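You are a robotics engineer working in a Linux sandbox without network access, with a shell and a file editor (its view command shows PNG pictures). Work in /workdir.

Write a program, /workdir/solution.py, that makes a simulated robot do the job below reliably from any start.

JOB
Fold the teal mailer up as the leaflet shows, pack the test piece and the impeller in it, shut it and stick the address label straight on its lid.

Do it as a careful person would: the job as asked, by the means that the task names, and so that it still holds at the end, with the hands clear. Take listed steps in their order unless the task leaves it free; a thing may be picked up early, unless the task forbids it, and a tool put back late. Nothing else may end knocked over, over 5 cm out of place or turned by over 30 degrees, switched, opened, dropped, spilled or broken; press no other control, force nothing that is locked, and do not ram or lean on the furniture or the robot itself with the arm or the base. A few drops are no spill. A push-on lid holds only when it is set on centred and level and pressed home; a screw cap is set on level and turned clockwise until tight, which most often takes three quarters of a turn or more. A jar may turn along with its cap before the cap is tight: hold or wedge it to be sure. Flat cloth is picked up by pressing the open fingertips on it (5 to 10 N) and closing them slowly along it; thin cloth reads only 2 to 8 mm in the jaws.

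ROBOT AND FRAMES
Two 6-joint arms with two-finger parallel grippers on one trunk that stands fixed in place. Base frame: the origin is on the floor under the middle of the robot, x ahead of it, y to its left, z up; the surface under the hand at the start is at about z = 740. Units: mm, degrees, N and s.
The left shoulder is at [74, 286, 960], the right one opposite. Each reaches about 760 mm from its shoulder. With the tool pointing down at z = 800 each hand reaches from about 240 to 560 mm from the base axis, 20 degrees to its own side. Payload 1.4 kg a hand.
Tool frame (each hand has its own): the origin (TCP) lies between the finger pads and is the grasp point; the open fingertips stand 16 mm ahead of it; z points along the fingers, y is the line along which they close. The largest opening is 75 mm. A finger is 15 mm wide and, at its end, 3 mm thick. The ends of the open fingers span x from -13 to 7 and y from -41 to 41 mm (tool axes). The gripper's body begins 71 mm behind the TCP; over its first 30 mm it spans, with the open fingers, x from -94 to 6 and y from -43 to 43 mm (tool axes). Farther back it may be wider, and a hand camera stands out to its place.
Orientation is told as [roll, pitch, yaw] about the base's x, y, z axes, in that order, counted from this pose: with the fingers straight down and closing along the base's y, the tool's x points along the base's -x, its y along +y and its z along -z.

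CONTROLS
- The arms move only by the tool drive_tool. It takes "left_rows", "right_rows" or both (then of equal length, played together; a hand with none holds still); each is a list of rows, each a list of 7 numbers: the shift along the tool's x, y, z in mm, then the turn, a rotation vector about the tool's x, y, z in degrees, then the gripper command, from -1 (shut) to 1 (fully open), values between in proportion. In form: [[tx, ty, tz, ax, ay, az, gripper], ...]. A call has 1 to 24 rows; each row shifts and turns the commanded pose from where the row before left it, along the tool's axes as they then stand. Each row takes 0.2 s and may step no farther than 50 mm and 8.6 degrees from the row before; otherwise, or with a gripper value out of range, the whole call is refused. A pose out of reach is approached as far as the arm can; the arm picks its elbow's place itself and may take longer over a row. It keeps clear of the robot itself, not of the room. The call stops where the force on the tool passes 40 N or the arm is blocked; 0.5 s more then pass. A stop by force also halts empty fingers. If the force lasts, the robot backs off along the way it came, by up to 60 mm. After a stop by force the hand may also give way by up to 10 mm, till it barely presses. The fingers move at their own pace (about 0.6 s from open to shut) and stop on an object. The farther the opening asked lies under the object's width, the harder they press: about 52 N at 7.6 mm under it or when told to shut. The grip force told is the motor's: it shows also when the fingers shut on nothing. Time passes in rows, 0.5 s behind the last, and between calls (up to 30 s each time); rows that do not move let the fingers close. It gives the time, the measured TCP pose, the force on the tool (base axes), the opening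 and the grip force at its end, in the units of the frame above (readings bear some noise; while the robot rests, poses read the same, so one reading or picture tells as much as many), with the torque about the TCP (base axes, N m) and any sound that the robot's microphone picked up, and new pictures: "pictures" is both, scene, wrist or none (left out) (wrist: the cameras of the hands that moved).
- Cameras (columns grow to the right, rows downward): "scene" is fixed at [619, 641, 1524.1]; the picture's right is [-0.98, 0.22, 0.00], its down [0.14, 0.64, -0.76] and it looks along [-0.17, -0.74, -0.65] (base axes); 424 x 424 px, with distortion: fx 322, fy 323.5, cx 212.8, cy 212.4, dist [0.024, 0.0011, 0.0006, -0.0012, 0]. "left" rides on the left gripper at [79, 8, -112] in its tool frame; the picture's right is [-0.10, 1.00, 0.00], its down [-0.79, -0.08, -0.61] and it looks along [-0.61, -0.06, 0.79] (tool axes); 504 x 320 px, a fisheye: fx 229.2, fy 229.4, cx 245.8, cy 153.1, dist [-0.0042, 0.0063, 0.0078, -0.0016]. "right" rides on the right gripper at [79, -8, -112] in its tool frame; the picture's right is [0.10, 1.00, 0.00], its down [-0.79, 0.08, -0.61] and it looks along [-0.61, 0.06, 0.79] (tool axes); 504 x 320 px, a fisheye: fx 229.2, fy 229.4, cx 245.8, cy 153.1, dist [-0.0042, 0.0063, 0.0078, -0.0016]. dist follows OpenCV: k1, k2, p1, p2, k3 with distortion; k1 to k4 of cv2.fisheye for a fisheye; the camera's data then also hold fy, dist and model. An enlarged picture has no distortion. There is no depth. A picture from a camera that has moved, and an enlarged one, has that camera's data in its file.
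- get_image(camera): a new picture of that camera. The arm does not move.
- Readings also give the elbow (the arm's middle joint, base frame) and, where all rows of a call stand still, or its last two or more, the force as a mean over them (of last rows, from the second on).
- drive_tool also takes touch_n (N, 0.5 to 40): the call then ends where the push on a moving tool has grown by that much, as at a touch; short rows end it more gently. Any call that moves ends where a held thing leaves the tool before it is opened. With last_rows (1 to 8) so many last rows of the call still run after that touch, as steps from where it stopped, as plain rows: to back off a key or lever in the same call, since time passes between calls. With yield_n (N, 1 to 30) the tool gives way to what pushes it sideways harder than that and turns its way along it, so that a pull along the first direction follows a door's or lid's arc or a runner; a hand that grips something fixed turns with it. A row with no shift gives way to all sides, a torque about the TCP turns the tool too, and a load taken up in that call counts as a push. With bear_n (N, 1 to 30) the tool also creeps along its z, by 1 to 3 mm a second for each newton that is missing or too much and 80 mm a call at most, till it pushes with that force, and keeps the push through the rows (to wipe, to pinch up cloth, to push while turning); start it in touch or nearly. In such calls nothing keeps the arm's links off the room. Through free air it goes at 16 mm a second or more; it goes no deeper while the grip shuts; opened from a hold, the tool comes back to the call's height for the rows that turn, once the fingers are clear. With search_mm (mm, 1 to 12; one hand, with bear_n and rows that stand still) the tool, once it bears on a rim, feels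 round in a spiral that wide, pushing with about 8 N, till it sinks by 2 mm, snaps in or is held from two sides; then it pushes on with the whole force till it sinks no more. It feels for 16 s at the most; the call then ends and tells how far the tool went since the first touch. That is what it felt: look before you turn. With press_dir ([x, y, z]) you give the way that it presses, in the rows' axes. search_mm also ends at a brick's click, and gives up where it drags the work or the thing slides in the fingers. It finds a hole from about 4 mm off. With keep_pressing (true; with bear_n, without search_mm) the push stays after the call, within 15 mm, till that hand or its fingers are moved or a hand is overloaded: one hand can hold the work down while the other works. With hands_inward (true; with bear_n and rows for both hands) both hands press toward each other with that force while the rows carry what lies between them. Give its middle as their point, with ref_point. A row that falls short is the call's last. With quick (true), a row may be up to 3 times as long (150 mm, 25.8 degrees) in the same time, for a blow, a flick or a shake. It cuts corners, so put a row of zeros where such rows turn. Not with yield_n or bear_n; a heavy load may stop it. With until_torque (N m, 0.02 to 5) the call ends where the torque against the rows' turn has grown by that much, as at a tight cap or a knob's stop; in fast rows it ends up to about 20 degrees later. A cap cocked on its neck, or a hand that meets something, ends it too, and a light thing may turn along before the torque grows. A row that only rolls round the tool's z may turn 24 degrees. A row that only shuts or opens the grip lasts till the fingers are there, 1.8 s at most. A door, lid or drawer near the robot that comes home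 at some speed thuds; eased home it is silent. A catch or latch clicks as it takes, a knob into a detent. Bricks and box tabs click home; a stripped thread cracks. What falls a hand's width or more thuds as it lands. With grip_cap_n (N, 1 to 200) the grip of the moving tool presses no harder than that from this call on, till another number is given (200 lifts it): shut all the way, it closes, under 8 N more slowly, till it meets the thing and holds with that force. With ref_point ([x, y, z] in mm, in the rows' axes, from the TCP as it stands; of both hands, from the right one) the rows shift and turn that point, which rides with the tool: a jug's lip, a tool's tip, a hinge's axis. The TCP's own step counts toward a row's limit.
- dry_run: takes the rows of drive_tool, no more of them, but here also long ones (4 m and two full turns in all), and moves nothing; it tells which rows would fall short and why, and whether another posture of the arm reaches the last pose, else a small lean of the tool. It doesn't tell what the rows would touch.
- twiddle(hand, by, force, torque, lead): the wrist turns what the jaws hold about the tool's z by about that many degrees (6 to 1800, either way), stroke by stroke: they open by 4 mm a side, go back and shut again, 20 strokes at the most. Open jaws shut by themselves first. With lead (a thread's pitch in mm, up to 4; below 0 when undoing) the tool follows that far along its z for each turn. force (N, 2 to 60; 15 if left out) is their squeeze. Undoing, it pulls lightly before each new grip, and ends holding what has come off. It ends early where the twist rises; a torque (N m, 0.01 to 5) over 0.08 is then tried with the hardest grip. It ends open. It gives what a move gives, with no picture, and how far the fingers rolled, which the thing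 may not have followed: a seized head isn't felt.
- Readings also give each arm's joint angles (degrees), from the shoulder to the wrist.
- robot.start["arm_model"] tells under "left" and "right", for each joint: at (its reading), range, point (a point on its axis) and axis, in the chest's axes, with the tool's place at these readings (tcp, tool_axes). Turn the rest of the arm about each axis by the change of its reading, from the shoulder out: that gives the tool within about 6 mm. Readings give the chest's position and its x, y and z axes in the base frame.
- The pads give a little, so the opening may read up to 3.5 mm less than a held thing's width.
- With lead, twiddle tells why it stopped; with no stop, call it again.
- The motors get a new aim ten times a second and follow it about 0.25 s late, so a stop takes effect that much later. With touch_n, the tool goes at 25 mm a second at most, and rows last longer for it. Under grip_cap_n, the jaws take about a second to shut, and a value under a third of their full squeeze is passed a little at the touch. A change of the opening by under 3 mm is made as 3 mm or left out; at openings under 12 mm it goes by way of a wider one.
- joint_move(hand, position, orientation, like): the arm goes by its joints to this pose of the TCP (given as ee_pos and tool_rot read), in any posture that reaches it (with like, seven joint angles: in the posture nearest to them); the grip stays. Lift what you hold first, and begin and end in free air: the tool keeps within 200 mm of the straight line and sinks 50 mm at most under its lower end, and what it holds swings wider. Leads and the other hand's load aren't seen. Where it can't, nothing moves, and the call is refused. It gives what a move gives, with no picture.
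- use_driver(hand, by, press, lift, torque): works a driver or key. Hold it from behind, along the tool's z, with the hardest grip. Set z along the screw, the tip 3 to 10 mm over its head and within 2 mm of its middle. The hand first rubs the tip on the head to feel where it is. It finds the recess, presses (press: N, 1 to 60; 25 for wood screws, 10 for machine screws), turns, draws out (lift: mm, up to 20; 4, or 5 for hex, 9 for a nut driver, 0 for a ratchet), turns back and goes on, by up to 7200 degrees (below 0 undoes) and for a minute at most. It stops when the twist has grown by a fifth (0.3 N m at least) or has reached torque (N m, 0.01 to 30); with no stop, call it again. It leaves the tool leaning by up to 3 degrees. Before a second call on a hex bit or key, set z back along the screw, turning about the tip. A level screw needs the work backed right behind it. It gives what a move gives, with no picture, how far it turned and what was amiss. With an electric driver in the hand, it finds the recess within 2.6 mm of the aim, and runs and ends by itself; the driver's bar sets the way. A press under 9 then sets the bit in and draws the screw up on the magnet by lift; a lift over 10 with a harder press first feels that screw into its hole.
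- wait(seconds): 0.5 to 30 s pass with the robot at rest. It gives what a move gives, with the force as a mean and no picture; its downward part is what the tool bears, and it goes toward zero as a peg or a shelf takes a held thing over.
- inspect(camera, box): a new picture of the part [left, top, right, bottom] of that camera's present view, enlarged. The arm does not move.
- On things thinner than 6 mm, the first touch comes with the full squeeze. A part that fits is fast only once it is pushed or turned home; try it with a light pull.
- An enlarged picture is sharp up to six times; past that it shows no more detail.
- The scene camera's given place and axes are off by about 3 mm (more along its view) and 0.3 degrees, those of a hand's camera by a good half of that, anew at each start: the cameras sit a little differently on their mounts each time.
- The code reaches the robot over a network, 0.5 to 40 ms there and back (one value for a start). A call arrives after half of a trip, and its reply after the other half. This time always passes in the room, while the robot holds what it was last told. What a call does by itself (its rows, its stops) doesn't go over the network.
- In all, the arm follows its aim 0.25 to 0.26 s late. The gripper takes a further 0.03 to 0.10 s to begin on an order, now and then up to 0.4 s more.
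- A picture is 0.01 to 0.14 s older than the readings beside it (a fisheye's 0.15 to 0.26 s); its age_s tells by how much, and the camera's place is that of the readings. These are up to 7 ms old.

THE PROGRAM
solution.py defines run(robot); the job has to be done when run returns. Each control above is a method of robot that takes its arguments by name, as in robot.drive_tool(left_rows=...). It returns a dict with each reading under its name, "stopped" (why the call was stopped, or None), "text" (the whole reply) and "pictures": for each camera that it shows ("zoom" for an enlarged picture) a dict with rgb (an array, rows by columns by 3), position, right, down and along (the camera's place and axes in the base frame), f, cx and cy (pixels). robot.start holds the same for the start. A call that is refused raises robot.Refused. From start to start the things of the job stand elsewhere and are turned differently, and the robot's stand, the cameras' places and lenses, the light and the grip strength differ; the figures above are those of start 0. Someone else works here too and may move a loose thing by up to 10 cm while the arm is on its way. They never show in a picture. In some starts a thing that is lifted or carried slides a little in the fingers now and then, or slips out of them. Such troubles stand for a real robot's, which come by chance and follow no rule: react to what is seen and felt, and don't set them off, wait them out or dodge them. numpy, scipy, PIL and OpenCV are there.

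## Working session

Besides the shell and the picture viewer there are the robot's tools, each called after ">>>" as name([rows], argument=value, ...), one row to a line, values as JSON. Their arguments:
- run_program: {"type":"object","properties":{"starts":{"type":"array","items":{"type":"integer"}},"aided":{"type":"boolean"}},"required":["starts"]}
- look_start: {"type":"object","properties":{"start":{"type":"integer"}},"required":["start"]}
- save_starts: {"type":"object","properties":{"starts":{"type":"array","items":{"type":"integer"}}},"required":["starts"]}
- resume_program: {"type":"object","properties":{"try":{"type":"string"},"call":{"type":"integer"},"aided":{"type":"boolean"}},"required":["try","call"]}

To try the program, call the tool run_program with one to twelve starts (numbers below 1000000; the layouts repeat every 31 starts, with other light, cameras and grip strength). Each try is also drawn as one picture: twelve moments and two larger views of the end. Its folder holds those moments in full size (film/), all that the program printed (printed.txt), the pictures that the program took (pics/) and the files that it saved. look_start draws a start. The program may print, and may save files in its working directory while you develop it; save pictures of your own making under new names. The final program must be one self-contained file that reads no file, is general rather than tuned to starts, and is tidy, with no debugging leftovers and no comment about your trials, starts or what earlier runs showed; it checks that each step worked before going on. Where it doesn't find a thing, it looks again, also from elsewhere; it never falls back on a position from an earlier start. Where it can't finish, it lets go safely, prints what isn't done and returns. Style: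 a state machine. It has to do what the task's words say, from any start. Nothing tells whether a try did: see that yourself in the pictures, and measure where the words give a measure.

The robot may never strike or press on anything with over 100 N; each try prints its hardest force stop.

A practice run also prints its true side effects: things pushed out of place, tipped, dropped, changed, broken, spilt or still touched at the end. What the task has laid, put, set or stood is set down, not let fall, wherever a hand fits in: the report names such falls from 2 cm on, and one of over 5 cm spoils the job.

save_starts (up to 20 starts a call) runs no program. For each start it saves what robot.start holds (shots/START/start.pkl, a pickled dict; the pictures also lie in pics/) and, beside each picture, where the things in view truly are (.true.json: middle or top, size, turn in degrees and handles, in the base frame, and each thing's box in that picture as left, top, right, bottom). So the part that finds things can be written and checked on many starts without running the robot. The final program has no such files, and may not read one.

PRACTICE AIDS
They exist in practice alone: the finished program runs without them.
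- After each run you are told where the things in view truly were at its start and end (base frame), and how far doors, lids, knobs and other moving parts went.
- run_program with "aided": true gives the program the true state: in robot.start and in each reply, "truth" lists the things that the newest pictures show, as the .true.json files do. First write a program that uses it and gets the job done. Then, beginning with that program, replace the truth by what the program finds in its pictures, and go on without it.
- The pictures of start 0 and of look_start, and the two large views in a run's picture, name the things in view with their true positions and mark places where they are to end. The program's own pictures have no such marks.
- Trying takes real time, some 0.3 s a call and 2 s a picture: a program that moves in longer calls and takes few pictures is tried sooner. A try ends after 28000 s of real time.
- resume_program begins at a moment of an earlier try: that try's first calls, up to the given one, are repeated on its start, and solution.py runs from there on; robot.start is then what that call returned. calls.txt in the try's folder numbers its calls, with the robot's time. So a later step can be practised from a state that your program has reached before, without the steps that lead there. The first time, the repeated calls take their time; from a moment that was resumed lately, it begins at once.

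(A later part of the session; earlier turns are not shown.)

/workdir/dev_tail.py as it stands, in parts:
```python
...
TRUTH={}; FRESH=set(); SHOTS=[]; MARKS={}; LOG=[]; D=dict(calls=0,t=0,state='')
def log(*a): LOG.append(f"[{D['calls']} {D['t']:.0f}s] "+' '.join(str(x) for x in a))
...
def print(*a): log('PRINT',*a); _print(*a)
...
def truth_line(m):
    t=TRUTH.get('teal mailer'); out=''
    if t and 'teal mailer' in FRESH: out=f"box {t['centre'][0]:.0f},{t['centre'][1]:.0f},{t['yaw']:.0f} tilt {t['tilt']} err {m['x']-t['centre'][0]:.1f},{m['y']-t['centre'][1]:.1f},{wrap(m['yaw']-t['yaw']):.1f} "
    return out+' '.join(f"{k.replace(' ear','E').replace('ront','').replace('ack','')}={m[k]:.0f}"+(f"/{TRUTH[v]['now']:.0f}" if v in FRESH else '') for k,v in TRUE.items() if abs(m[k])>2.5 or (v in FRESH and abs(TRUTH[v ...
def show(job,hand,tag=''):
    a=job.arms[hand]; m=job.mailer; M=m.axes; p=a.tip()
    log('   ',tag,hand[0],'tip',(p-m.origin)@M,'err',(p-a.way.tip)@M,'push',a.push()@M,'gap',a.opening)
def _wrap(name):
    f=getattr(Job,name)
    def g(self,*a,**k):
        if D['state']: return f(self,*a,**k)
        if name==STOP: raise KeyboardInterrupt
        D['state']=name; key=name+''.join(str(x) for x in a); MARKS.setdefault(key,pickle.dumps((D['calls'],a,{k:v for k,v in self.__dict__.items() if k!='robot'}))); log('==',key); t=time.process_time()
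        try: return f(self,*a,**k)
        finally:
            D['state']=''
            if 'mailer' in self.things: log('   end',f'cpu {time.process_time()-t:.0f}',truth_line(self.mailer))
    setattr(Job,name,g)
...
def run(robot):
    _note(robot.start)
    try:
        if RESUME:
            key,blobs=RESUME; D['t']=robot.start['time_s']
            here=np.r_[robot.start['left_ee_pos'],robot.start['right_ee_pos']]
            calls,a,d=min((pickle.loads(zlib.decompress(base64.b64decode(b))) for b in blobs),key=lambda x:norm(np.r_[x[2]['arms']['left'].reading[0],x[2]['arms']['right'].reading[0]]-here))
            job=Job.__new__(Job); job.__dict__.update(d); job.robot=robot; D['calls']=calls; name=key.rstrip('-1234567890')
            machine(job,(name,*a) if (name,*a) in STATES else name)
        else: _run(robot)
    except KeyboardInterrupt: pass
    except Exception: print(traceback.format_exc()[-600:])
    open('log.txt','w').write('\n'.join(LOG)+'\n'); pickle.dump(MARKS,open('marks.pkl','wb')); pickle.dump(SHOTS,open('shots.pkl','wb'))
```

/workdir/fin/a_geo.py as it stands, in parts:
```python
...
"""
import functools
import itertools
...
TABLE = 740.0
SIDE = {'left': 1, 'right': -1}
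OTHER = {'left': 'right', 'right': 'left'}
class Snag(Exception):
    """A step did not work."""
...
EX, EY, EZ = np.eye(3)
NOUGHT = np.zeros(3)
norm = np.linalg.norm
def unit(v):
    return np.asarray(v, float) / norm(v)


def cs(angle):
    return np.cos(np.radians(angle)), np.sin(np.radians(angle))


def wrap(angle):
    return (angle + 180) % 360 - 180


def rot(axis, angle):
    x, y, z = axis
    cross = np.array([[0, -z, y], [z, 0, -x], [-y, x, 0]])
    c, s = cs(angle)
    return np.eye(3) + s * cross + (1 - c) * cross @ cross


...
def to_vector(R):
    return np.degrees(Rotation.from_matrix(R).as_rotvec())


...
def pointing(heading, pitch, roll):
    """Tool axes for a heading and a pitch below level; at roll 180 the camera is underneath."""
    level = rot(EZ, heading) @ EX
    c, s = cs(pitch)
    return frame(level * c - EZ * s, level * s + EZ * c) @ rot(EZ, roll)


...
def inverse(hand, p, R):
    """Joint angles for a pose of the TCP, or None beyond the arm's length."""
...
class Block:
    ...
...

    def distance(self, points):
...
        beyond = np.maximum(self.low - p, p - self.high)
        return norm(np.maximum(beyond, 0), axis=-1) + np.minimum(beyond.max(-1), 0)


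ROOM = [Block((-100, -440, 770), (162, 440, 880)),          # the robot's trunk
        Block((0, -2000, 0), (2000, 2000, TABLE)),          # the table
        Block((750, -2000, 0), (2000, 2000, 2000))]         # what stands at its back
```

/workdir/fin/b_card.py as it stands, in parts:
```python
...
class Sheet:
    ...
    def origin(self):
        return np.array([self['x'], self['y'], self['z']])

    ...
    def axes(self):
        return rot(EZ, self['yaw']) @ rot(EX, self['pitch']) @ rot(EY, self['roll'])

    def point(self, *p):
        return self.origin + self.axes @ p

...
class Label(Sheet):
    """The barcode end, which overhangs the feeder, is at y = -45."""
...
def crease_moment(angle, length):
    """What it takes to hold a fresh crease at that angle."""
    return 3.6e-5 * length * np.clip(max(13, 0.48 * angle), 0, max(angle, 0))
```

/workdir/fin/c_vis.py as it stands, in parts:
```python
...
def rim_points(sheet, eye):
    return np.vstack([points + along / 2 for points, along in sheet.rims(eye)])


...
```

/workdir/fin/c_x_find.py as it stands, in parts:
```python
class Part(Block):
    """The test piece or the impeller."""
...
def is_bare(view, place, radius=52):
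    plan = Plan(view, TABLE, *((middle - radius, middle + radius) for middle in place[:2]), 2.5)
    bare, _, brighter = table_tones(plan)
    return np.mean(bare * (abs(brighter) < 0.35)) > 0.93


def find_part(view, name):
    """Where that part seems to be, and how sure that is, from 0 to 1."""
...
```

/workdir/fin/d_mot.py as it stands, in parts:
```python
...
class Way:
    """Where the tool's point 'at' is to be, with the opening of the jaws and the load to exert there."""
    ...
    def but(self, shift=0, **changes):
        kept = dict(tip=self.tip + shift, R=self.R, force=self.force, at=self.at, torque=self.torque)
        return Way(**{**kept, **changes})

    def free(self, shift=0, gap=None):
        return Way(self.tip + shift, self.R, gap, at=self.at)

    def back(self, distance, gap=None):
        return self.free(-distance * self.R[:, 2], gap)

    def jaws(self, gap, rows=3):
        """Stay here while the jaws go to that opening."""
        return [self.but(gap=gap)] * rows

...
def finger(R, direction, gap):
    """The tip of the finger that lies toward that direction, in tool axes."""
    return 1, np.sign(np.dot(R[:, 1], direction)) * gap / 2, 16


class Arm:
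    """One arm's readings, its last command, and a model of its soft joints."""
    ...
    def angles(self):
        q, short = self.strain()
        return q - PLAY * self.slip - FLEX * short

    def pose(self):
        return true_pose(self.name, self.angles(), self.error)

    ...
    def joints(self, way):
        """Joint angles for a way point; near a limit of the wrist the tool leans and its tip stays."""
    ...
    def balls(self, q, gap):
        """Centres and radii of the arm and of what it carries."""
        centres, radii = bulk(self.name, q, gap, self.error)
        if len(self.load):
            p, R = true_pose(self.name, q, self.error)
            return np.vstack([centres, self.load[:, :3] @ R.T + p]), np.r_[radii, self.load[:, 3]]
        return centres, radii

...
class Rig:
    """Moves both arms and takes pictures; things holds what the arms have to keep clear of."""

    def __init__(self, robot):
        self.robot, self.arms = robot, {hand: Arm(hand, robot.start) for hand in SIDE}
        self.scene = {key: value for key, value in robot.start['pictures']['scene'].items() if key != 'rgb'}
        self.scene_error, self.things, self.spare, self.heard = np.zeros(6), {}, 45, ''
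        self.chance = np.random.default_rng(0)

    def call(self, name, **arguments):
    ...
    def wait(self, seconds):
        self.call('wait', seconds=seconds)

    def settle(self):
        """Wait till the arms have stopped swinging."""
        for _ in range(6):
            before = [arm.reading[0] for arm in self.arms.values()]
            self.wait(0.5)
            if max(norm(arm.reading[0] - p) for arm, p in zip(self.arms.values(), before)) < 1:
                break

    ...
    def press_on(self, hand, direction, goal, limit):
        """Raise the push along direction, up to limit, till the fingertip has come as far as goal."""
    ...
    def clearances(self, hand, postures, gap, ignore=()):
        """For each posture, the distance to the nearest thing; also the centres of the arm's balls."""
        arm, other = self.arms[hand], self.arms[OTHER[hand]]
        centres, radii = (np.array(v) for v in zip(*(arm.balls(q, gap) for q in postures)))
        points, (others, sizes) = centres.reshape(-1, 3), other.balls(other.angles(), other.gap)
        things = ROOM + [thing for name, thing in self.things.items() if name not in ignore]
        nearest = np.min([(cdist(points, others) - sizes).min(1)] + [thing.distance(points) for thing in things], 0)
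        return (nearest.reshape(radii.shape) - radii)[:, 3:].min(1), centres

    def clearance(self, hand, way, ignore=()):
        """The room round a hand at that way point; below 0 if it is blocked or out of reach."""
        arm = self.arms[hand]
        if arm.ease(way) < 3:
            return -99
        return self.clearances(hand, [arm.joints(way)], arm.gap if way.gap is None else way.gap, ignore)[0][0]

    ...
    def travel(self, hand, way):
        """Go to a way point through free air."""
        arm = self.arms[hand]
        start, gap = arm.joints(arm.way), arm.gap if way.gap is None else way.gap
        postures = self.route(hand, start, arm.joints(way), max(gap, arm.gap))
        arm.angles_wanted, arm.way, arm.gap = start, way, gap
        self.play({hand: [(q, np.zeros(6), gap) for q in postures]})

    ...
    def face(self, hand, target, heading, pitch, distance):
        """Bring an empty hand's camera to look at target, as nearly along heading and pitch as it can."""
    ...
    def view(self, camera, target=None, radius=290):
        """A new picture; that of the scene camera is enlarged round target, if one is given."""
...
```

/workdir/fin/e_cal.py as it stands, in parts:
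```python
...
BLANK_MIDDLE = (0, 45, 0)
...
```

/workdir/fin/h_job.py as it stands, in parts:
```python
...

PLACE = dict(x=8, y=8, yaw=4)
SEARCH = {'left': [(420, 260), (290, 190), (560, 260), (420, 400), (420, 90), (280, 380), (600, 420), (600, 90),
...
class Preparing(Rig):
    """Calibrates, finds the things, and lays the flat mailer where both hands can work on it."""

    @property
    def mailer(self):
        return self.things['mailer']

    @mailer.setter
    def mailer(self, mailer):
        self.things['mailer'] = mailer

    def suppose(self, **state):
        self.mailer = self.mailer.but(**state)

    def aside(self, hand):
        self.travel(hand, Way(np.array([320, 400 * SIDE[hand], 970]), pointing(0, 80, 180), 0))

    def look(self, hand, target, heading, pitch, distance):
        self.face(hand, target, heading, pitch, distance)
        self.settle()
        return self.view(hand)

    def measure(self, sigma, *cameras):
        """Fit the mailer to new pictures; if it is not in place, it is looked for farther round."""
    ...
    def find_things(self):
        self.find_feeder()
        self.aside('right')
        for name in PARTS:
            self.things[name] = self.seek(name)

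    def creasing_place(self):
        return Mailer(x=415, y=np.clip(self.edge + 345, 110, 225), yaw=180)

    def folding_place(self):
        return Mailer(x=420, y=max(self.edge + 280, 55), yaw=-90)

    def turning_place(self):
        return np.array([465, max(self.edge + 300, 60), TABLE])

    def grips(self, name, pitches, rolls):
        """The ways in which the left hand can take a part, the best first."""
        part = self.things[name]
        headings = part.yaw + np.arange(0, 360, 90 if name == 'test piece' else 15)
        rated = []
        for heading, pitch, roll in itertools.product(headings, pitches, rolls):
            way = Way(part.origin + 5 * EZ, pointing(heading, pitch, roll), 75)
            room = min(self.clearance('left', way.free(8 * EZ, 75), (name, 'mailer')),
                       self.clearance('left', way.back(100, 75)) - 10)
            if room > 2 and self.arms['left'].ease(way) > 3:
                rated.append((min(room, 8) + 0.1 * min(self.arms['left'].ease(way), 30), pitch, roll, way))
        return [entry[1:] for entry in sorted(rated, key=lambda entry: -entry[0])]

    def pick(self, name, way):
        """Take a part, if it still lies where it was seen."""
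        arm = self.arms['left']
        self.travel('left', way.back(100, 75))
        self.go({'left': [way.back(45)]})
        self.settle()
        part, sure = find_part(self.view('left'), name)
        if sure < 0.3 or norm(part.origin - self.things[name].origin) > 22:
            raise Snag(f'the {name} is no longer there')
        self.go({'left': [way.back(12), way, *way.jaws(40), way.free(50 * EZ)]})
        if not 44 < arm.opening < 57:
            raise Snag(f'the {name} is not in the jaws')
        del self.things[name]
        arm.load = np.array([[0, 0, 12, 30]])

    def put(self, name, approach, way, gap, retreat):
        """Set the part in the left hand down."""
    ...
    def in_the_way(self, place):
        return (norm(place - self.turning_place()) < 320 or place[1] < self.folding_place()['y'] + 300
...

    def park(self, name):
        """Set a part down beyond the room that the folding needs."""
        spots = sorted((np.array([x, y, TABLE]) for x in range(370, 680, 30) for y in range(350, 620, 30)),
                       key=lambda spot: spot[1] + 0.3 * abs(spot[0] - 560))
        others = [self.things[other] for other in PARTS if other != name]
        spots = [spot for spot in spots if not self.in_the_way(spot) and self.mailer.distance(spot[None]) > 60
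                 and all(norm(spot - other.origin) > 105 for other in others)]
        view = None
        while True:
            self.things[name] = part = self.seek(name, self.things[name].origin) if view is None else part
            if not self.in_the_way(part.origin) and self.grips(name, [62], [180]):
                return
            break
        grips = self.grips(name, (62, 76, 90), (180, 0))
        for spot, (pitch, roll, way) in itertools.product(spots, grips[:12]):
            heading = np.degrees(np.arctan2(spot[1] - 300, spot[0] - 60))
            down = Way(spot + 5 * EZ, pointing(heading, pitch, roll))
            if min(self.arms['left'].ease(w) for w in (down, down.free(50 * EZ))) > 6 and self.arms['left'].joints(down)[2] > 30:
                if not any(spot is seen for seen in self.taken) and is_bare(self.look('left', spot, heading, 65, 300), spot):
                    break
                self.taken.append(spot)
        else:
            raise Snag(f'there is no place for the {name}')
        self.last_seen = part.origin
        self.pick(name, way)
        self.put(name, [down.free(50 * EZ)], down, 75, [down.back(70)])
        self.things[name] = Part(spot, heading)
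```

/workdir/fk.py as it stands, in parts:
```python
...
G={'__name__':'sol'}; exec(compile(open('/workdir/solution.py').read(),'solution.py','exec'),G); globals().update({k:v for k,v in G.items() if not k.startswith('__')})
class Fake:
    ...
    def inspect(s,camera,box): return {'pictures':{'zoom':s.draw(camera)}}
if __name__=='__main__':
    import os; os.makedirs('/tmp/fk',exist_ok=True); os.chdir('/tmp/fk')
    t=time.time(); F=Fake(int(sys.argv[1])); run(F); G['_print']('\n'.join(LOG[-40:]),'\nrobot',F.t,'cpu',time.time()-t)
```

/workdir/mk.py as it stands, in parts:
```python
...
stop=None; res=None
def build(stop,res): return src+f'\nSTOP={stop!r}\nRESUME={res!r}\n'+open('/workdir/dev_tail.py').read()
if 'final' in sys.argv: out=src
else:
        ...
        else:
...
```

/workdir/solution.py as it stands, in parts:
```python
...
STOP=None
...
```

```bash
cd /workdir && python3 - <<'E'
s=open('fin/h_job.py').read()
s=s[:s.index("    def park(self, name):")]
s=s.replace("PLACE = dict","PARTS = {'test piece': 28, 'impeller': -33}         # where each goes along the mailer's x\nPLACE = dict")
s=s.replace('''    @property
    def mailer(self):''','''    def __init__(self, robot):
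        super().__init__(robot)
        self.last_seen, self.label, self.edge = {}, None, None

    @property
    def mailer(self):''')
s=s.replace('''        for name in PARTS:
            self.things[name] = self.seek(name)
''','''        for name in PARTS:
            self.part(name)

    def part(self, name):
        if name not in self.things:
            self.things[name] = self.seek(name, self.last_seen.get(name))
        return self.things[name]
''')
s=s.replace("""        part = self.things[name]
        headings""","""        part = self.part(name)
        headings""")
s=s.replace("""        self.go({'left': [way.back(45)]})
        self.settle()
        part, sure = find_part(self.view('left'), name)
        if sure < 0.3 or norm(part.origin - self.things[name].origin) > 22:
            raise Snag(f'the {name} is no longer there')
        self.go({'left': [way.back(12), way, *way.jaws(40), way.free(50 * EZ)]})
        if not 44 < arm.opening < 57:
            raise Snag(f'the {name} is not in the jaws')
        del self.things[name]
""","""        self.last_seen[name] = self.things.pop(name).origin
        self.settle()
        part, sure = find_part(self.view('left'), name)
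        if sure < 0.3 or norm(part.origin - self.last_seen[name]) > 22:
            raise Snag(f'the {name} is no longer there')
        self.go({'left': [way.back(25), way.back(8), way, *way.jaws(40), way.free(50 * EZ)]})
        if not 44 < arm.opening < 57:
            raise Snag(f'the {name} is not in the jaws')
""")
s+='''    def parking_spot(self, name, pitch, roll):
        """A way point over bare table beyond the room that the folding needs, or None."""
        arm, others = self.arms['left'], [self.part(other) for other in PARTS if other != name]
        for x, y in sorted(itertools.product(range(370, 680, 30), range(350, 620, 30)),
                           key=lambda xy: xy[1] + 0.3 * abs(xy[0] - 560)):
            spot, heading = np.array([x, y, TABLE]), np.degrees(np.arctan2(y - 300, x - 60))
            way = Way(spot + 5 * EZ, pointing(heading, pitch, roll))
            if (not self.in_the_way(spot) and min(thing.distance(spot[None]) for thing in others + [self.mailer]) > 75
                    and arm.ease(way.free(40 * unit(spot - [60, 300, 0]))) > 6 and arm.ease(way.free(50 * EZ)) > 6
                    and is_bare(self.look('left', spot, heading, 70, 280), spot)):
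                return way, Part(spot, heading)

    def park(self, name):
        """Set a part down out of the way."""
        if not self.in_the_way(self.part(name).origin) and self.grips(name, [62], [180]):
            return
        for pitch, roll in itertools.product((62, 76, 90), (180, 0)):
            grips = self.grips(name, [pitch], [roll])
            spot = grips and self.parking_spot(name, pitch, roll)
            if spot:
                way, parked = spot
                self.pick(name, grips[0])
                self.put(name, [way.free(50 * EZ)], way, 75, [way.back(80)])
                self.things[name] = parked
                return
        raise Snag(f'the {name} cannot be moved out of the way')

    def slides(self, goal):
        """Rows of places along which the flat mailer may be slid next, the most useful first."""
        blank, middle = self.mailer, self.mailer.point(*BLANK_MIDDLE)
        turn = wrap(goal['yaw'] - blank['yaw'])
        moves = [(goal.point(*BLANK_MIDDLE) - middle, turn)] * int(abs(turn) < 40)
        moves += [(self.turning_place() - middle, np.clip(turn, -most, most)) for most in (100, 60, 30, 0)]
        moves += [(rot(EZ, heading) @ EX * 70, 0) for heading in (90, 60, 120, 30, 150)]
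        things = ROOM[2:] + [thing for thing in self.things.values() if thing is not blank]
        for (shift, turn), share in itertools.product(moves, (1, 0.5)):
            places = []
            for part in np.linspace(0, share, 7):
                yaw = blank['yaw'] + part * turn
                x, y, _ = middle + part * shift - rot(EZ, yaw) @ BLANK_MIDDLE
                places.append(blank.but(x=x, y=y, yaw=yaw))
            room = np.array([[thing.distance(rim_points(place, EZ * 2000)).min() for thing in things] for place in places])
            if norm(shift) + 3 * abs(turn) > 14 and np.all(room >= np.minimum(room[0] - 1, 25)):
                yield places

    def pressing(self, places):
        """The hand and the way points that can lead the flat mailer along those places, or None."""
        options = []
        spots = [*itertools.product((-45, 0, 45), (-75, -20, 40, 100, 180)), (-130, 0), (130, 0)]
        for hand, spot, heading in itertools.product(SIDE, spots, range(0, 360, 45)):
            ways = [Way(place.point(*spot, 3), pointing(place['yaw'] + heading, 90, 180), 60) for place in places]
            if min(way.tip[0] for way in ways) > 345:
                ease = min(self.arms[hand].ease(way) for way in [*ways, ways[0].back(45), ways[-1].back(45)])
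                if ease > 8 and min(self.arms[hand].joints(way)[2] for way in ways) > 28:
                    options.append((min(ease, 20) - 0.04 * norm(np.array([*spot, 0]) - BLANK_MIDDLE), hand, ways))
        for _, hand, ways in sorted(options, key=lambda option: -option[0]):
            if all(self.clearance(hand, way.back(15, 60), ['mailer', OTHER[hand]]) > 8 for way in ways):
                return hand, ways

    def lay_out(self):
        """Slide and turn the flat mailer under two fingertips till its front wall is at the left hand."""
        goal, hand = self.creasing_place(), 'left'
        for _ in range(12):
            self.face(hand, self.mailer.point(*BLANK_MIDDLE), -40 * SIDE[hand], 75, 340)
            self.measure(dict(x=25, y=25, yaw=12), hand, 'scene')
            if norm(self.mailer.origin - goal.origin) < 14 and abs(wrap(self.mailer['yaw'] - goal['yaw'])) < 5:
                return
            stroke = next(filter(None, map(self.pressing, self.slides(goal))), None)
            if not stroke:
                break
            if stroke[0] != hand:
                self.aside(hand)
            hand, ways = stroke
            down, drag = -7 * EZ, 4.5 * (ways[-1].tip - ways[0].tip) / max(norm(ways[-1].tip - ways[0].tip), 40)
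            self.travel(hand, ways[0].back(45, 60))
            self.go({hand: [ways[0].back(6), ways[0], ways[0].but(force=down),
                            *(way.but(force=down + drag) for way in ways), ways[-1].but(force=down), ways[-1],
                            ways[-1].back(45)]})
            turn = ways[-1].R @ ways[0].R.T
            x, y, _ = ways[-1].tip + turn @ (self.mailer.origin - ways[0].tip)
            self.suppose(x=x, y=y, yaw=wrap(self.mailer['yaw'] + to_vector(turn)[2]))
        raise Snag('the flat mailer cannot be brought to its place')

    def let_go(self):
        """Ease off, set down what is carried, open the jaws and draw both hands back."""
        for hand, arm in self.arms.items():
            here = Way(*arm.pose(), at=NOUGHT)
            with contextlib.suppress(Snag):
                if len(arm.load) and arm.opening > 44:
                    here = here.free(EZ * min(TABLE + 22 - here.p[2], 0))
                    self.go({hand: [here]}, touch_n=12)
            arm.load, here = arm.load[:0], Way(*arm.pose(), at=NOUGHT)
            with contextlib.suppress(Snag):
                self.go({hand: [here, *here.jaws(min(arm.opening + 22, 75))]}, grip_cap_n=200)
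        for hand, arm in self.arms.items():
            for way in (arm.way.back(70), arm.way.back(35), arm.way.free(50 * EZ)):
                with contextlib.suppress(Snag):
                    self.go({hand: [way]})
                    break


'''
s=s.replace("rated.append((min(room, 8) + 0.1 * min(self.arms['left'].ease(way), 30), pitch, roll, way))","rated.append((min(room, 8) + 0.1 * min(self.arms['left'].ease(way), 30), way))").replace("[entry[1:] for entry in sorted(rated, key=lambda entry: -entry[0])]","[way for _, way in sorted(rated, key=lambda entry: -entry[0])]")
open('fin/h_job.py','w').write(s)
s=open('fin/d_mot.py').read()
s=s.replace("""        nearest = np.min([(cdist(points, others) - sizes).min(1)] + [thing.distance(points) for thing in things], 0)
""","""        nearest = np.min([thing.distance(points) for thing in things], 0)
        if other.name not in ignore:
            nearest = np.minimum(nearest, (cdist(points, others) - sizes).min(1))
""")
open('fin/d_mot.py','w').write(s)
s=open('fin/a_geo.py').read().replace("import functools","import contextlib\nimport functools"); open('fin/a_geo.py','w').write(s)
E
cat > fin/i_crease.py <<'E'
# ------------------------------------------- the job: front and back wall

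GRIP_X = 30


def front_grip(m, angle, down=0, torque=0, reared=0, force=NOUGHT, depth=22, under=0):
    """The left hand holding the front wall at angle to the table, with the floor reared about the back crease."""
    (c, s), (cr, sr) = cs(angle), cs(reared)
    tip = m.point(GRIP_X, 56.5 - 113 * cr - depth * c + under * s, 1.5 + 113 * sr + depth * s + under * c)
    return Way(tip, pointing(m['yaw'] + 90, angle, 90), force=m.axes @ force - down * EZ, torque=-torque * m.axes[:, 0])


def back_pin(m):
    """The right hand's fingertips on the flat back wall."""
    return Way(m.point(GRIP_X, 85, 3), pointing(m['yaw'] - 100, 42, -90))


class Creasing(Preparing):
    """Bends the front and the back wall till they stay up."""

    def holds_card(self, hand, what):
        if not 1 < self.arms[hand].opening < 9:
            raise Snag(f'the {what} is not in the {hand} jaws')

    def rear_up(self):
        """With the back wall pinned, a finger pushes on the front edge and carries it up."""
        m, R = self.mailer, pointing(self.mailer['yaw'] + 90, 85, 90)
        pin = back_pin(m)

        def at(y, z, along=0, up=0):
            return Way(m.point(GRIP_X, y, z), R, 40, m.axes @ [0, along, up], finger(R, -m.axes[:, 1], 40))

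        self.travel('left', at(-135, 60))
        self.travel('right', pin.free(70 * EZ, 0))
        self.go({'right': [pin.free(10 * EZ), pin, pin.but(force=-18 * EZ)],
                 'left': [at(-127, 8), at(-126, 0), at(-126, 0, 0, -3)]})
        self.go({'left': [at(-120, 0, 3, -3), at(-120, 0, 6, -3)]}, step=3)
        path = []
        for angle in (2, 5, 10, 15, 20, 25, 30, 35, 40):
            (c, s), lift = cs(angle), 0.3 + crease_moment(angle, 182) / 0.177
            path.append(at(56.5 - 175 * c, 175 * s, 5 * c + lift * s, lift * c - 5 * s))
        self.go({'left': [*path, at(-125, 175 * s), at(-150, 175 * s)]}, step=15)

    def take_front(self):
        """Take the reared front wall, bend the back crease with it, and bring the floor down again."""
        m, R = self.mailer, pointing(self.mailer['yaw'] + 90, 25, 90)
        under = [Way(m.point(GRIP_X, y, z), R, 50, at=finger(R, -EZ, 50))
                 for y, z in ((-150, 70), (-135, 12), (-110, 15), (-75, 30))]
        self.go({'left': under}, turn=8)
        self.go({'left': [front_grip(m, 27, reared=12, under=16).but(gap=0), front_grip(m, 27, reared=12, under=6),
                          *front_grip(m, 27, reared=14).jaws(0)]})
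        self.holds_card('left', 'front wall')

        def reared(angle, push):
            c, s = cs(angle)
            return front_grip(m, angle + 10, 0, 0.1, angle, (0, push * s + 0.1 * angle * c, push * c - 0.1 * angle * s))

        self.go({'left': [reared(angle, (crease_moment(angle, 182) - 0.1) / 0.113) for angle in range(20, 91, 10)]})
        self.wait(2)
        self.go({'left': [reared(70, 2), reared(50, 0).free()]})
        pin = back_pin(m)
        self.go({'right': [pin, pin.free(30 * EZ), Way(m.point(GRIP_X, 345, 130), pin.R)]}, step=40)
        self.go({'left': [front_grip(m, 42, reared=25), front_grip(m, 35, 3), front_grip(m, 35, 10, 0.15)]})
        self.holds_card('left', 'front wall')
        self.suppose(front=35, back=50)

    def bend_back(self, most):
        """Push the back wall over to that angle while the left hand holds the front wall."""
        m = self.mailer

        def at(angle, pitch, more=0):
            c, s = cs(angle)
            push = min(crease_moment(angle, 182), 0.0065 * max(0, angle - 45)) * 850 / 54 + more
            return Way(m.point(GRIP_X, 56.5 + 54 * c + 4 * s, 1.5 + 54 * s - 4 * c), pointing(m['yaw'] - 90, pitch, -90),
                       0, m.axes @ [0, -push * s, push * c])

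        path = [at(angle, pitch) for angle, pitch in ((45, 18), (60, 18), (75, 18), (90, 18), (105, 22), (120, 32),
                                                      (135, 46))] + [at(most, most - 90, 8)]
        self.travel('right', path[0].free(m.axes @ [0, 140, 50], 0))
        self.go({'right': [path[0].free(m.axes @ [0, 60, 5]), path[0].free(m.axes @ [0, 10, 0])]}, step=30)
        self.go({'right': path, 'left': [front_grip(m, 35, 12, 0.15, force=-0.3 * EY * (way.force @ m.axes))
                                         for way in path]}, step=10)
        slid = (self.arms['left'].tip() - front_grip(m, 35).tip) @ m.axes[:, 1] * m.axes[:, 1]
        self.press_on('right', unit(path[-1].force), path[-1].tip + slid, 28)
        self.wait(5)
        self.go({'right': [path[-2], at(110, 30).free(), at(80, 25).free(), at(80, 25).free(m.axes @ [0, 60, 30])],
                 'left': [front_grip(m, 35, 8)]}, step=15)
        self.suppose(back=83)

    def crease_back(self):
        self.rear_up()
        self.take_front()
        for most in (150, 155, 158):
            self.face('right', self.mailer.point(0, 60, 50), 50, 45, 330)
            self.measure(dict(PLACE, back=10, lid=3, flap=3, front=4), 'right', 'left', 'scene')
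            if self.mailer['back'] > 76:
                return
            self.bend_back(most)
        raise Snag('the back wall does not stay up')

    def bring_round(self):
        """Bend the front wall, and turn the mailer by it till the lid is at the far side."""
        m, goal = self.mailer, self.folding_place()
        self.aside('right')
        self.go({'left': [front_grip(m, angle, 6, 0.7 * crease_moment(angle, 182)) for angle in range(45, 96, 10)]})
        self.wait(1)
        shift, turn = goal.origin + [25, -25, 0] - m.origin, wrap(goal['yaw'] - 22 - m['yaw'])
        places = [m.but(x=m['x'] + share * shift[0], y=m['y'] + share * shift[1], yaw=m['yaw'] + share * turn, front=52)
                  for share in np.linspace(0, 1, 7)]
        self.go({'left': [front_grip(place, 62, 3, 0.05) for place in places]}, turn=7)
        self.holds_card('left', 'front wall')
        self.mailer, way = places[-1], front_grip(places[-1], 52)
        self.go({'left': [way, *way.jaws(40, 2), way.back(70)]})


class Job(Creasing):
    pass


E
cat > fin/y_run.py <<'E'
# For each state: the next one, and the one to go on from after a snag.
STATES = {
    ('calibrate',): (('find_things',), ('calibrate',)),
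    ('find_things',): (('park', 'test piece'), ('find_things',)),
    ('park', 'test piece'): (('park', 'impeller'), ('park', 'test piece')),
    ('park', 'impeller'): (('lay_out',), ('park', 'impeller')),
    ('lay_out',): (('crease_back',), ('lay_out',)),
    ('crease_back',): (('bring_round',), None),
    ('bring_round',): (None, None),
}


def machine(job, state):
    snags = dict.fromkeys(STATES, 0)
    while state:
        following, fallback = STATES[state]
        try:
            getattr(job, state[0])(*state[1:])
            state = following
        except Snag as snag:
            print(f'{state[0]}: {snag}')
            job.let_go()
            snags[state] += 1
            state = fallback if snags[state] < 4 else None


def run(robot):
    machine(Job(robot), ('calibrate',))
E
python3 - <<'E'
s=open('/workdir/dev_tail.py').read()
s=s.replace("""name=key.rstrip('-1234567890')
            machine(job,(name,*a) if (name,*a) in STATES else name)""","""
            machine(job,[s for s in STATES if ''.join(map(str,s)).replace(' ','')==key][0])""").replace("key=name+''.join(str(x) for x in a);","key=name+''.join(str(x) for x in a).replace(' ','');")
s=s.replace("        if name==STOP: raise KeyboardInterrupt\n","        if (name+''.join(str(x) for x in a)).replace(' ','')==STOP: raise KeyboardInterrupt\n")
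s=s.replace("def _wrap(name):","""_fit=fit
def fit(sheet,views,sigma,search=True):
    out=_fit(sheet,views,sigma,search)
    if D['state']!='calibrate' and isinstance(sheet,Mailer):
        log('   fit',[getattr(v,'n',0) for v in views],f'seen {out[2]:.2f}',truth_line(out[0])); SHOTS[-1]['fit']=out[0].state
        for v in views: SHOTS[v.n]['fit']=out[0].state
    return out
_go=Rig.go
def go(self,paths,*a,**k):
    try: _go(self,paths,*a,**k)
    finally:
        f=traceback.extract_stack()[-2]
        for h in paths: show(self,h,f'{f.name}:{f.lineno}')
Rig.go=go
_seek=Job.seek
def seek(self,name,*a):
    f=_seek(self,name,*a); t=TRUTH.get(name.replace('label','address label'))
    if t: log('   seek',name,f.origin,'err',f.origin[:2]-t['centre'][:2],'yaw',round(f['yaw'] if name=='label' else f.yaw),t['yaw'])
    return f
Job.seek=seek
def _wrap(name):""")
open('/workdir/dev_tail.py','w').write(s)
s=open('/workdir/fk.py').read()
s=s.replace("if __name__=='__main__':","""def patch(F):
    T={t['name']:t for t in F.start['truth']}
    def seek(self,name,last=None):
        t=T[name.replace('label','address label')]; return Label(x=t['centre'][0],y=t['centre'][1],z=815,yaw=t['yaw']) if name=='label' else Part(t['centre'] if last is None else last,t['yaw'])
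    Job.seek=seek; G['is_bare']=lambda *a:True
    def cal(self): self.mailer=F.m; self.spare=20; self.aside('right'); self.aside('left')
    Job.calibrate=cal; Job.measure=lambda self,*a,**k:None; Job.holds_card=lambda *a:None
    Rig.view=lambda self,*a,**k:self
    G['find_part']=lambda job,name:(Part(job.last_seen[name]),1)
    Arm.angles=lambda a:getattr(a,'angles_wanted',None) if hasattr(a,'angles_wanted') else inverse(a.name,*a.reading)
    rd=Arm.read
    def read(a,r):
        rd(a,r)
        if abs(a.opening-40)<.1: a.opening=51
    Arm.read=read; G['show']=lambda *a:None
    pl=Rig.play
    def play(self,steps,**k):
        f=[x for x in traceback.extract_stack() if x.name not in('go','play','travel','g','press_on')][-1]; Q={h:[s[0] for s in steps[h]] if h in steps else [self.arms[h].angles()]*len(next(iter(steps.values()))) for h in SIDE}; bad=[]
        B={h:[self.arms[h].balls(q,self.arms[h].gap) for q in Q[h]] for h in SIDE}
        d=min((cdist(a[0],b[0])-a[1][:,None]-b[1]).min() for a,b in zip(B['left'],B['right']))
        if d<8: bad.append(f'arms {d:.0f}')
        for h in steps:
            for nm,th,lim in (('trunk',ROOM[0],8),('easel',ROOM[2],5),('table',ROOM[1],-4),('feeder',self.things.get('feeder'),8)):
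                d=min((th.distance(c)-r)[3:].min() for c,r in B[h]) if th else 99
                if d<lim: bad.append(f'{h} {nm} {d:.0f}')
            d=min(q[2] for q in Q[h])
            if d<24: bad.append(f'{h} elbow {d:.0f}')
        if bad: log('  !',f.name,f.lineno,*bad)
        return pl(self,steps,**k)
    Rig.play=play
if __name__=='__main__':""").replace("""F=Fake(int(sys.argv[1])); run(F); G['_print']('\\n'.join(LOG[-40:]),'\\nrobot',F.t,'cpu',time.time()-t)""","""F=Fake(int(sys.argv[1])); patch(F); G['_print']=lambda *a:None; run(F); sys.stdout.write(f'--- {sys.argv[1]} robot {F.t:.0f} cpu {time.time()-t:.0f} calls {D["calls"]}\\n'+''.join(l+'\\n' for l in LOG if len(sys.argv)>2 or '==' not in l and ' end ' not in l))""")
open('/workdir/fk.py','w').write(s)
E
python3 mk.py && python3 fk.py 0 v
```

```text
1482 lines
--- 0 robot 159 cpu 11 calls 54
[2 5s] == find_things
[3 6s]    end cpu 0 
[3 6s] == parktestpiece
[9 20s]   ! put 1135 left table -21
[11 24s]    end cpu 1 
[11 24s] == parkimpeller
[17 38s]   ! put 1135 left table -21
[19 41s]    end cpu 1 
[19 41s] == lay_out
[29 76s]    end cpu 4 
[29 76s] == crease_back
[49 145s]    end cpu 5 f=35 b=83
[49 145s] == bring_round
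[54 159s]    end cpu 0 f=52 b=83
```

```bash
cd /workdir; ls; wc -l fin/*.py src/*.py; cat fin/a_geo.py
```

```text
__pycache__
cal1.pkl
cal1.py
cal2.py
cal3.py
colT.npy
colfit.py
colfit2.py
colfit3.py
colfit4.py
colx.npy
dev_tail.py
dv
dv.py
fake.py
fin
fk.py
flex.pkl
flexfit.py
flexfit2.py
flexrows.pkl
geo.py
id.py
ld.py
mk.py
mk.sh
mont.py
outl.py
pics
plan.py
pm.py
probe_all.pkl
rect.py
runs
scan1.py
shots
solution.py
src
start0
tab.py
   210 fin/a_geo.py
   115 fin/b_card.py
   177 fin/c_vis.py
    85 fin/c_x_find.py
   313 fin/d_mot.py
    84 fin/e_cal.py
   261 fin/h_job.py
   119 fin/i_crease.py
    28 fin/y_run.py
    34 src/box.py
     1 src/cache.py
    21 src/col.py
    59 src/dev.py
    21 src/e1.py
    18 src/e2.py
    27 src/e3.py
    33 src/e4.py
    27 src/e5.py
    33 src/e6.py
    15 src/e7.py
    50 src/kin.py
    60 src/mot0.py
    80 src/mot1.py
    94 src/mot2.py
   116 src/mot3.py
    70 src/s1.py
    88 src/s2.py
   118 src/s3.py
     1 src/t1.py
    63 src/vis0.py
  2421 total
"""Fold the mailer, pack it, shut it and label it.

Units are mm, degrees, N and N m. The mailer's own axes are x to its right,
y from its front wall to its lid, and z up from its underside.
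"""
import contextlib
import functools
import itertools

import cv2
import numpy as np
from scipy.ndimage import map_coordinates
from scipy.spatial.distance import cdist
from scipy.spatial.transform import Rotation

TABLE = 740.0
SIDE = {'left': 1, 'right': -1}
OTHER = {'left': 'right', 'right': 'left'}


class Snag(Exception):
    """A step did not work."""


# ---------------------------------------------------------------- geometry

EX, EY, EZ = np.eye(3)
NOUGHT = np.zeros(3)
norm = np.linalg.norm


def unit(v):
    return np.asarray(v, float) / norm(v)


def cs(angle):
    return np.cos(np.radians(angle)), np.sin(np.radians(angle))


def wrap(angle):
    return (angle + 180) % 360 - 180


def rot(axis, angle):
    x, y, z = axis
    cross = np.array([[0, -z, y], [z, 0, -x], [-y, x, 0]])
    c, s = cs(angle)
    return np.eye(3) + s * cross + (1 - c) * cross @ cross


def from_vector(v):
    return Rotation.from_rotvec(np.radians(v)).as_matrix()


def to_vector(R):
    return np.degrees(Rotation.from_matrix(R).as_rotvec())


def frame(z, x):
    z = unit(z)
    x = unit(x - z * np.dot(x, z))
    return np.stack([x, np.cross(z, x), z], 1)


def pointing(heading, pitch, roll):
    """Tool axes for a heading and a pitch below level; at roll 180 the camera is underneath."""
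    level = rot(EZ, heading) @ EX
    c, s = cs(pitch)
    return frame(level * c - EZ * s, level * s + EZ * c) @ rot(EZ, roll)


def solve(residual, x, sigma, scale, rounds):
    """Robust least squares with a prior of zero and spread sigma; gives x and its spread."""
    prior = np.diag(1 / np.square(sigma))
    for _ in range(rounds):
        r = residual(x)
        J = np.stack([(residual(x + 0.01 * e) - r) / 0.01 for e in np.eye(len(x))], 1)
        weight = 1 / (scale ** 2 + r ** 2) / 4
        H = J.T @ (J * weight[:, None]) + prior
        x = x - np.linalg.solve(H, J.T @ (weight * r) + prior @ x)
    return x, np.sqrt(np.diag(np.linalg.inv(H)))


def descend(cost, x, steps, halvings):
    """Pattern search for the least cost near x."""
    least = cost(x)
    for level in range(halvings + 1):
        for _ in range(8):
            before = least
            for step in np.diag(steps) / 2 ** level:
                for trial in (x + step, x - step):
                    value = cost(trial)
                    if value < least:
                        x, least = trial, value
                        break
            if least == before:
                break
    return x, least


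# --------------------------------------------------------------- arm model

JOINT_LOW = np.array([-148, -88, 2, -88, 2, -118.0])
JOINT_HIGH = np.array([173, 118, 175, 88, 178, 118.0])
JOINT_HOME = np.array([0, 0, 90, 0, 90, 0.0])

# The arm's bulk as capsules: link, both ends in the link's axes, radius.
CAPSULES = np.array([
    [0, -250, 0, 0, 0, 0, 0, 44],                                               # upper arm
    [1, -183, -31, 44, -25, 8, 5, 39], [1, 7, -13, -1, 11, 10, -9, 39],         # forearm
    [2, -62, 2, -7, -20, 1, 69, 33], [2, -2, 0, 35, 5, 1, 71, 31],              # wrist
    [3, -6, 2, -8, 12, 0, -1, 32], [4, -42, -4, -100, -44, -9, -162, 27],       # gripper
    [4, -92, -36, -80, -92, 36, -80, 5], [4, -6, -45, -73, 2, 36, -77, 3],      # rail
    [4, 56, -3, -114, 97, 8, -120, 9],                                          # camera
    [4, 4, 3, 14, 3, 14, -55, 3], [4, -2, 3, 14, -97, 23, -55, 3],              # fingers
    [4, 4, -3, 14, 3, -14, -55, 3], [4, -2, -3, 14, -97, -23, -55, 3]], float)
RADII = CAPSULES[:, 7]


def chain(hand, q):
    """TCP, tool axes, and a point and the axis of each joint, at joint angles q."""
    s = SIDE[hand]
    points = np.array([[x, 300 * s, z] for x, z in (
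        (60, 919.1), (80, 960), (80, 1224), (325, 1284), (399, 1284), (434.3, 1284), (565.3, 1240))])
    axes = np.array([-s * EZ, EY, EY, EY, s * EZ, -s * EX])
    R = rot(EY, 90)
    for i, angle in enumerate(q - JOINT_HOME):
        turn = rot(axes[i], angle)
        points[i + 1:] = (points[i + 1:] - points[i]) @ turn.T + points[i]
        axes[i + 1:] = axes[i + 1:] @ turn.T
        R = turn @ R
    return points[6], R, points[:6], axes


def jacobian(hand, q):
    p, _, points, axes = chain(hand, q)
    return np.vstack([np.cross(axes, p - points).T / 1000, axes.T])


def inverse(hand, p, R):
    """Joint angles for a pose of the TCP, or None beyond the arm's length."""
    s = SIDE[hand]
    x, y, z = p - R @ [44, 0, 166.3] - [60, 300 * s, 960]
    heading = np.degrees(np.arctan2(y, x))
    R = rot(EZ, -heading) @ R
    yaw = np.degrees(np.arcsin(np.clip(R[1, 2], -1, 1)))
    pitch = wrap(np.degrees(np.arctan2(-R[2, 2], R[0, 2])) - 90) + 90
    across = (rot(EY, pitch) @ rot(EZ, yaw)).T @ R[:, 0]
    roll = np.degrees(np.arctan2(across[1], -across[2]))
    r, z = np.hypot(x, y) - 20 - 74 * cs(pitch)[0], z + 74 * cs(pitch)[1]
    upper, fore = 264, np.hypot(245, 60)
    cosine = (r * r + z * z - upper ** 2 - fore ** 2) / (2 * upper * fore)
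    if abs(cosine) > 1:
        return None
    bend = np.arccos(cosine)
    shoulder = np.degrees(np.arctan2(r, z) - np.arctan2(fore * np.sin(bend), upper + fore * cosine))
    elbow = np.degrees(bend + np.arctan2(60, 245))
    return np.array([-s * heading, shoulder, elbow, pitch - shoulder - elbow + 90, 90 + s * yaw, -s * roll])


def margin(q):
    """Degrees to the nearest joint limit."""
    return -99.0 if q is None else min(np.min(q - JOINT_LOW), np.min(JOINT_HIGH - q))


def true_pose(hand, q, error):
    """Where the tool is, given the errors of the joints' zeros and of the arm's mount."""
    p, R = chain(hand, q + error[:6])[:2]
    foot, lean = np.array([60, 300 * SIDE[hand], 900]), from_vector(error[9:12])
    return lean @ (p - foot) + foot + error[6:9], lean @ R


def true_inverse(hand, p, R, error):
    foot, lean = np.array([60, 300 * SIDE[hand], 900]), from_vector(error[9:12])
    q = inverse(hand, lean.T @ (p - foot - error[6:9]) + foot, lean.T @ R)
    return None if q is None else q - error[:6]


def bulk(hand, q, gap, error, count=8):
    """The arm as balls: their centres and radii."""
    p, R, points, axes = chain(hand, q + error[:6])
    links = [frame(np.cross(along, axes[1]), along) for along in np.diff(points[1:], axis=0)]
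    link = CAPSULES[:, 0].astype(int)
    origins, turns = np.array([*points[[2, 3, 4, 4]], p])[link], np.array([*links, R])[link]
    ends = CAPSULES[:, 1:7].reshape(-1, 2, 3).copy()
    ends[9, :, 1] *= SIDE[hand]
    ends[10:, :, 1] += np.sign(ends[10:, :, 1]) * gap / 2
    local = ends[:, :1] + (ends[:, 1:] - ends[:, :1]) * np.linspace(0, 1, count)[:, None]
    centres = (origins[:, None] + np.einsum('kij,knj->kni', turns, local)).reshape(-1, 3)
    foot = np.array([60, 300 * SIDE[hand], 900])
    return (centres - foot) @ from_vector(error[9:12]).T + foot + error[6:9], np.repeat(RADII, count)


class Block:
    """An upright block between two corners, given in axes turned by yaw about its origin."""

    def __init__(self, low, high, origin=NOUGHT, yaw=0):
        self.low, self.high, self.origin, self.yaw = np.array(low), np.array(high), origin, yaw

    def distance(self, points):
        p = (points - self.origin) @ rot(EZ, self.yaw)
        beyond = np.maximum(self.low - p, p - self.high)
        return norm(np.maximum(beyond, 0), axis=-1) + np.minimum(beyond.max(-1), 0)


ROOM = [Block((-100, -440, 770), (162, 440, 880)),          # the robot's trunk
        Block((0, -2000, 0), (2000, 2000, TABLE)),          # the table
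        Block((750, -2000, 0), (2000, 2000, 2000))]         # what stands at its back
```

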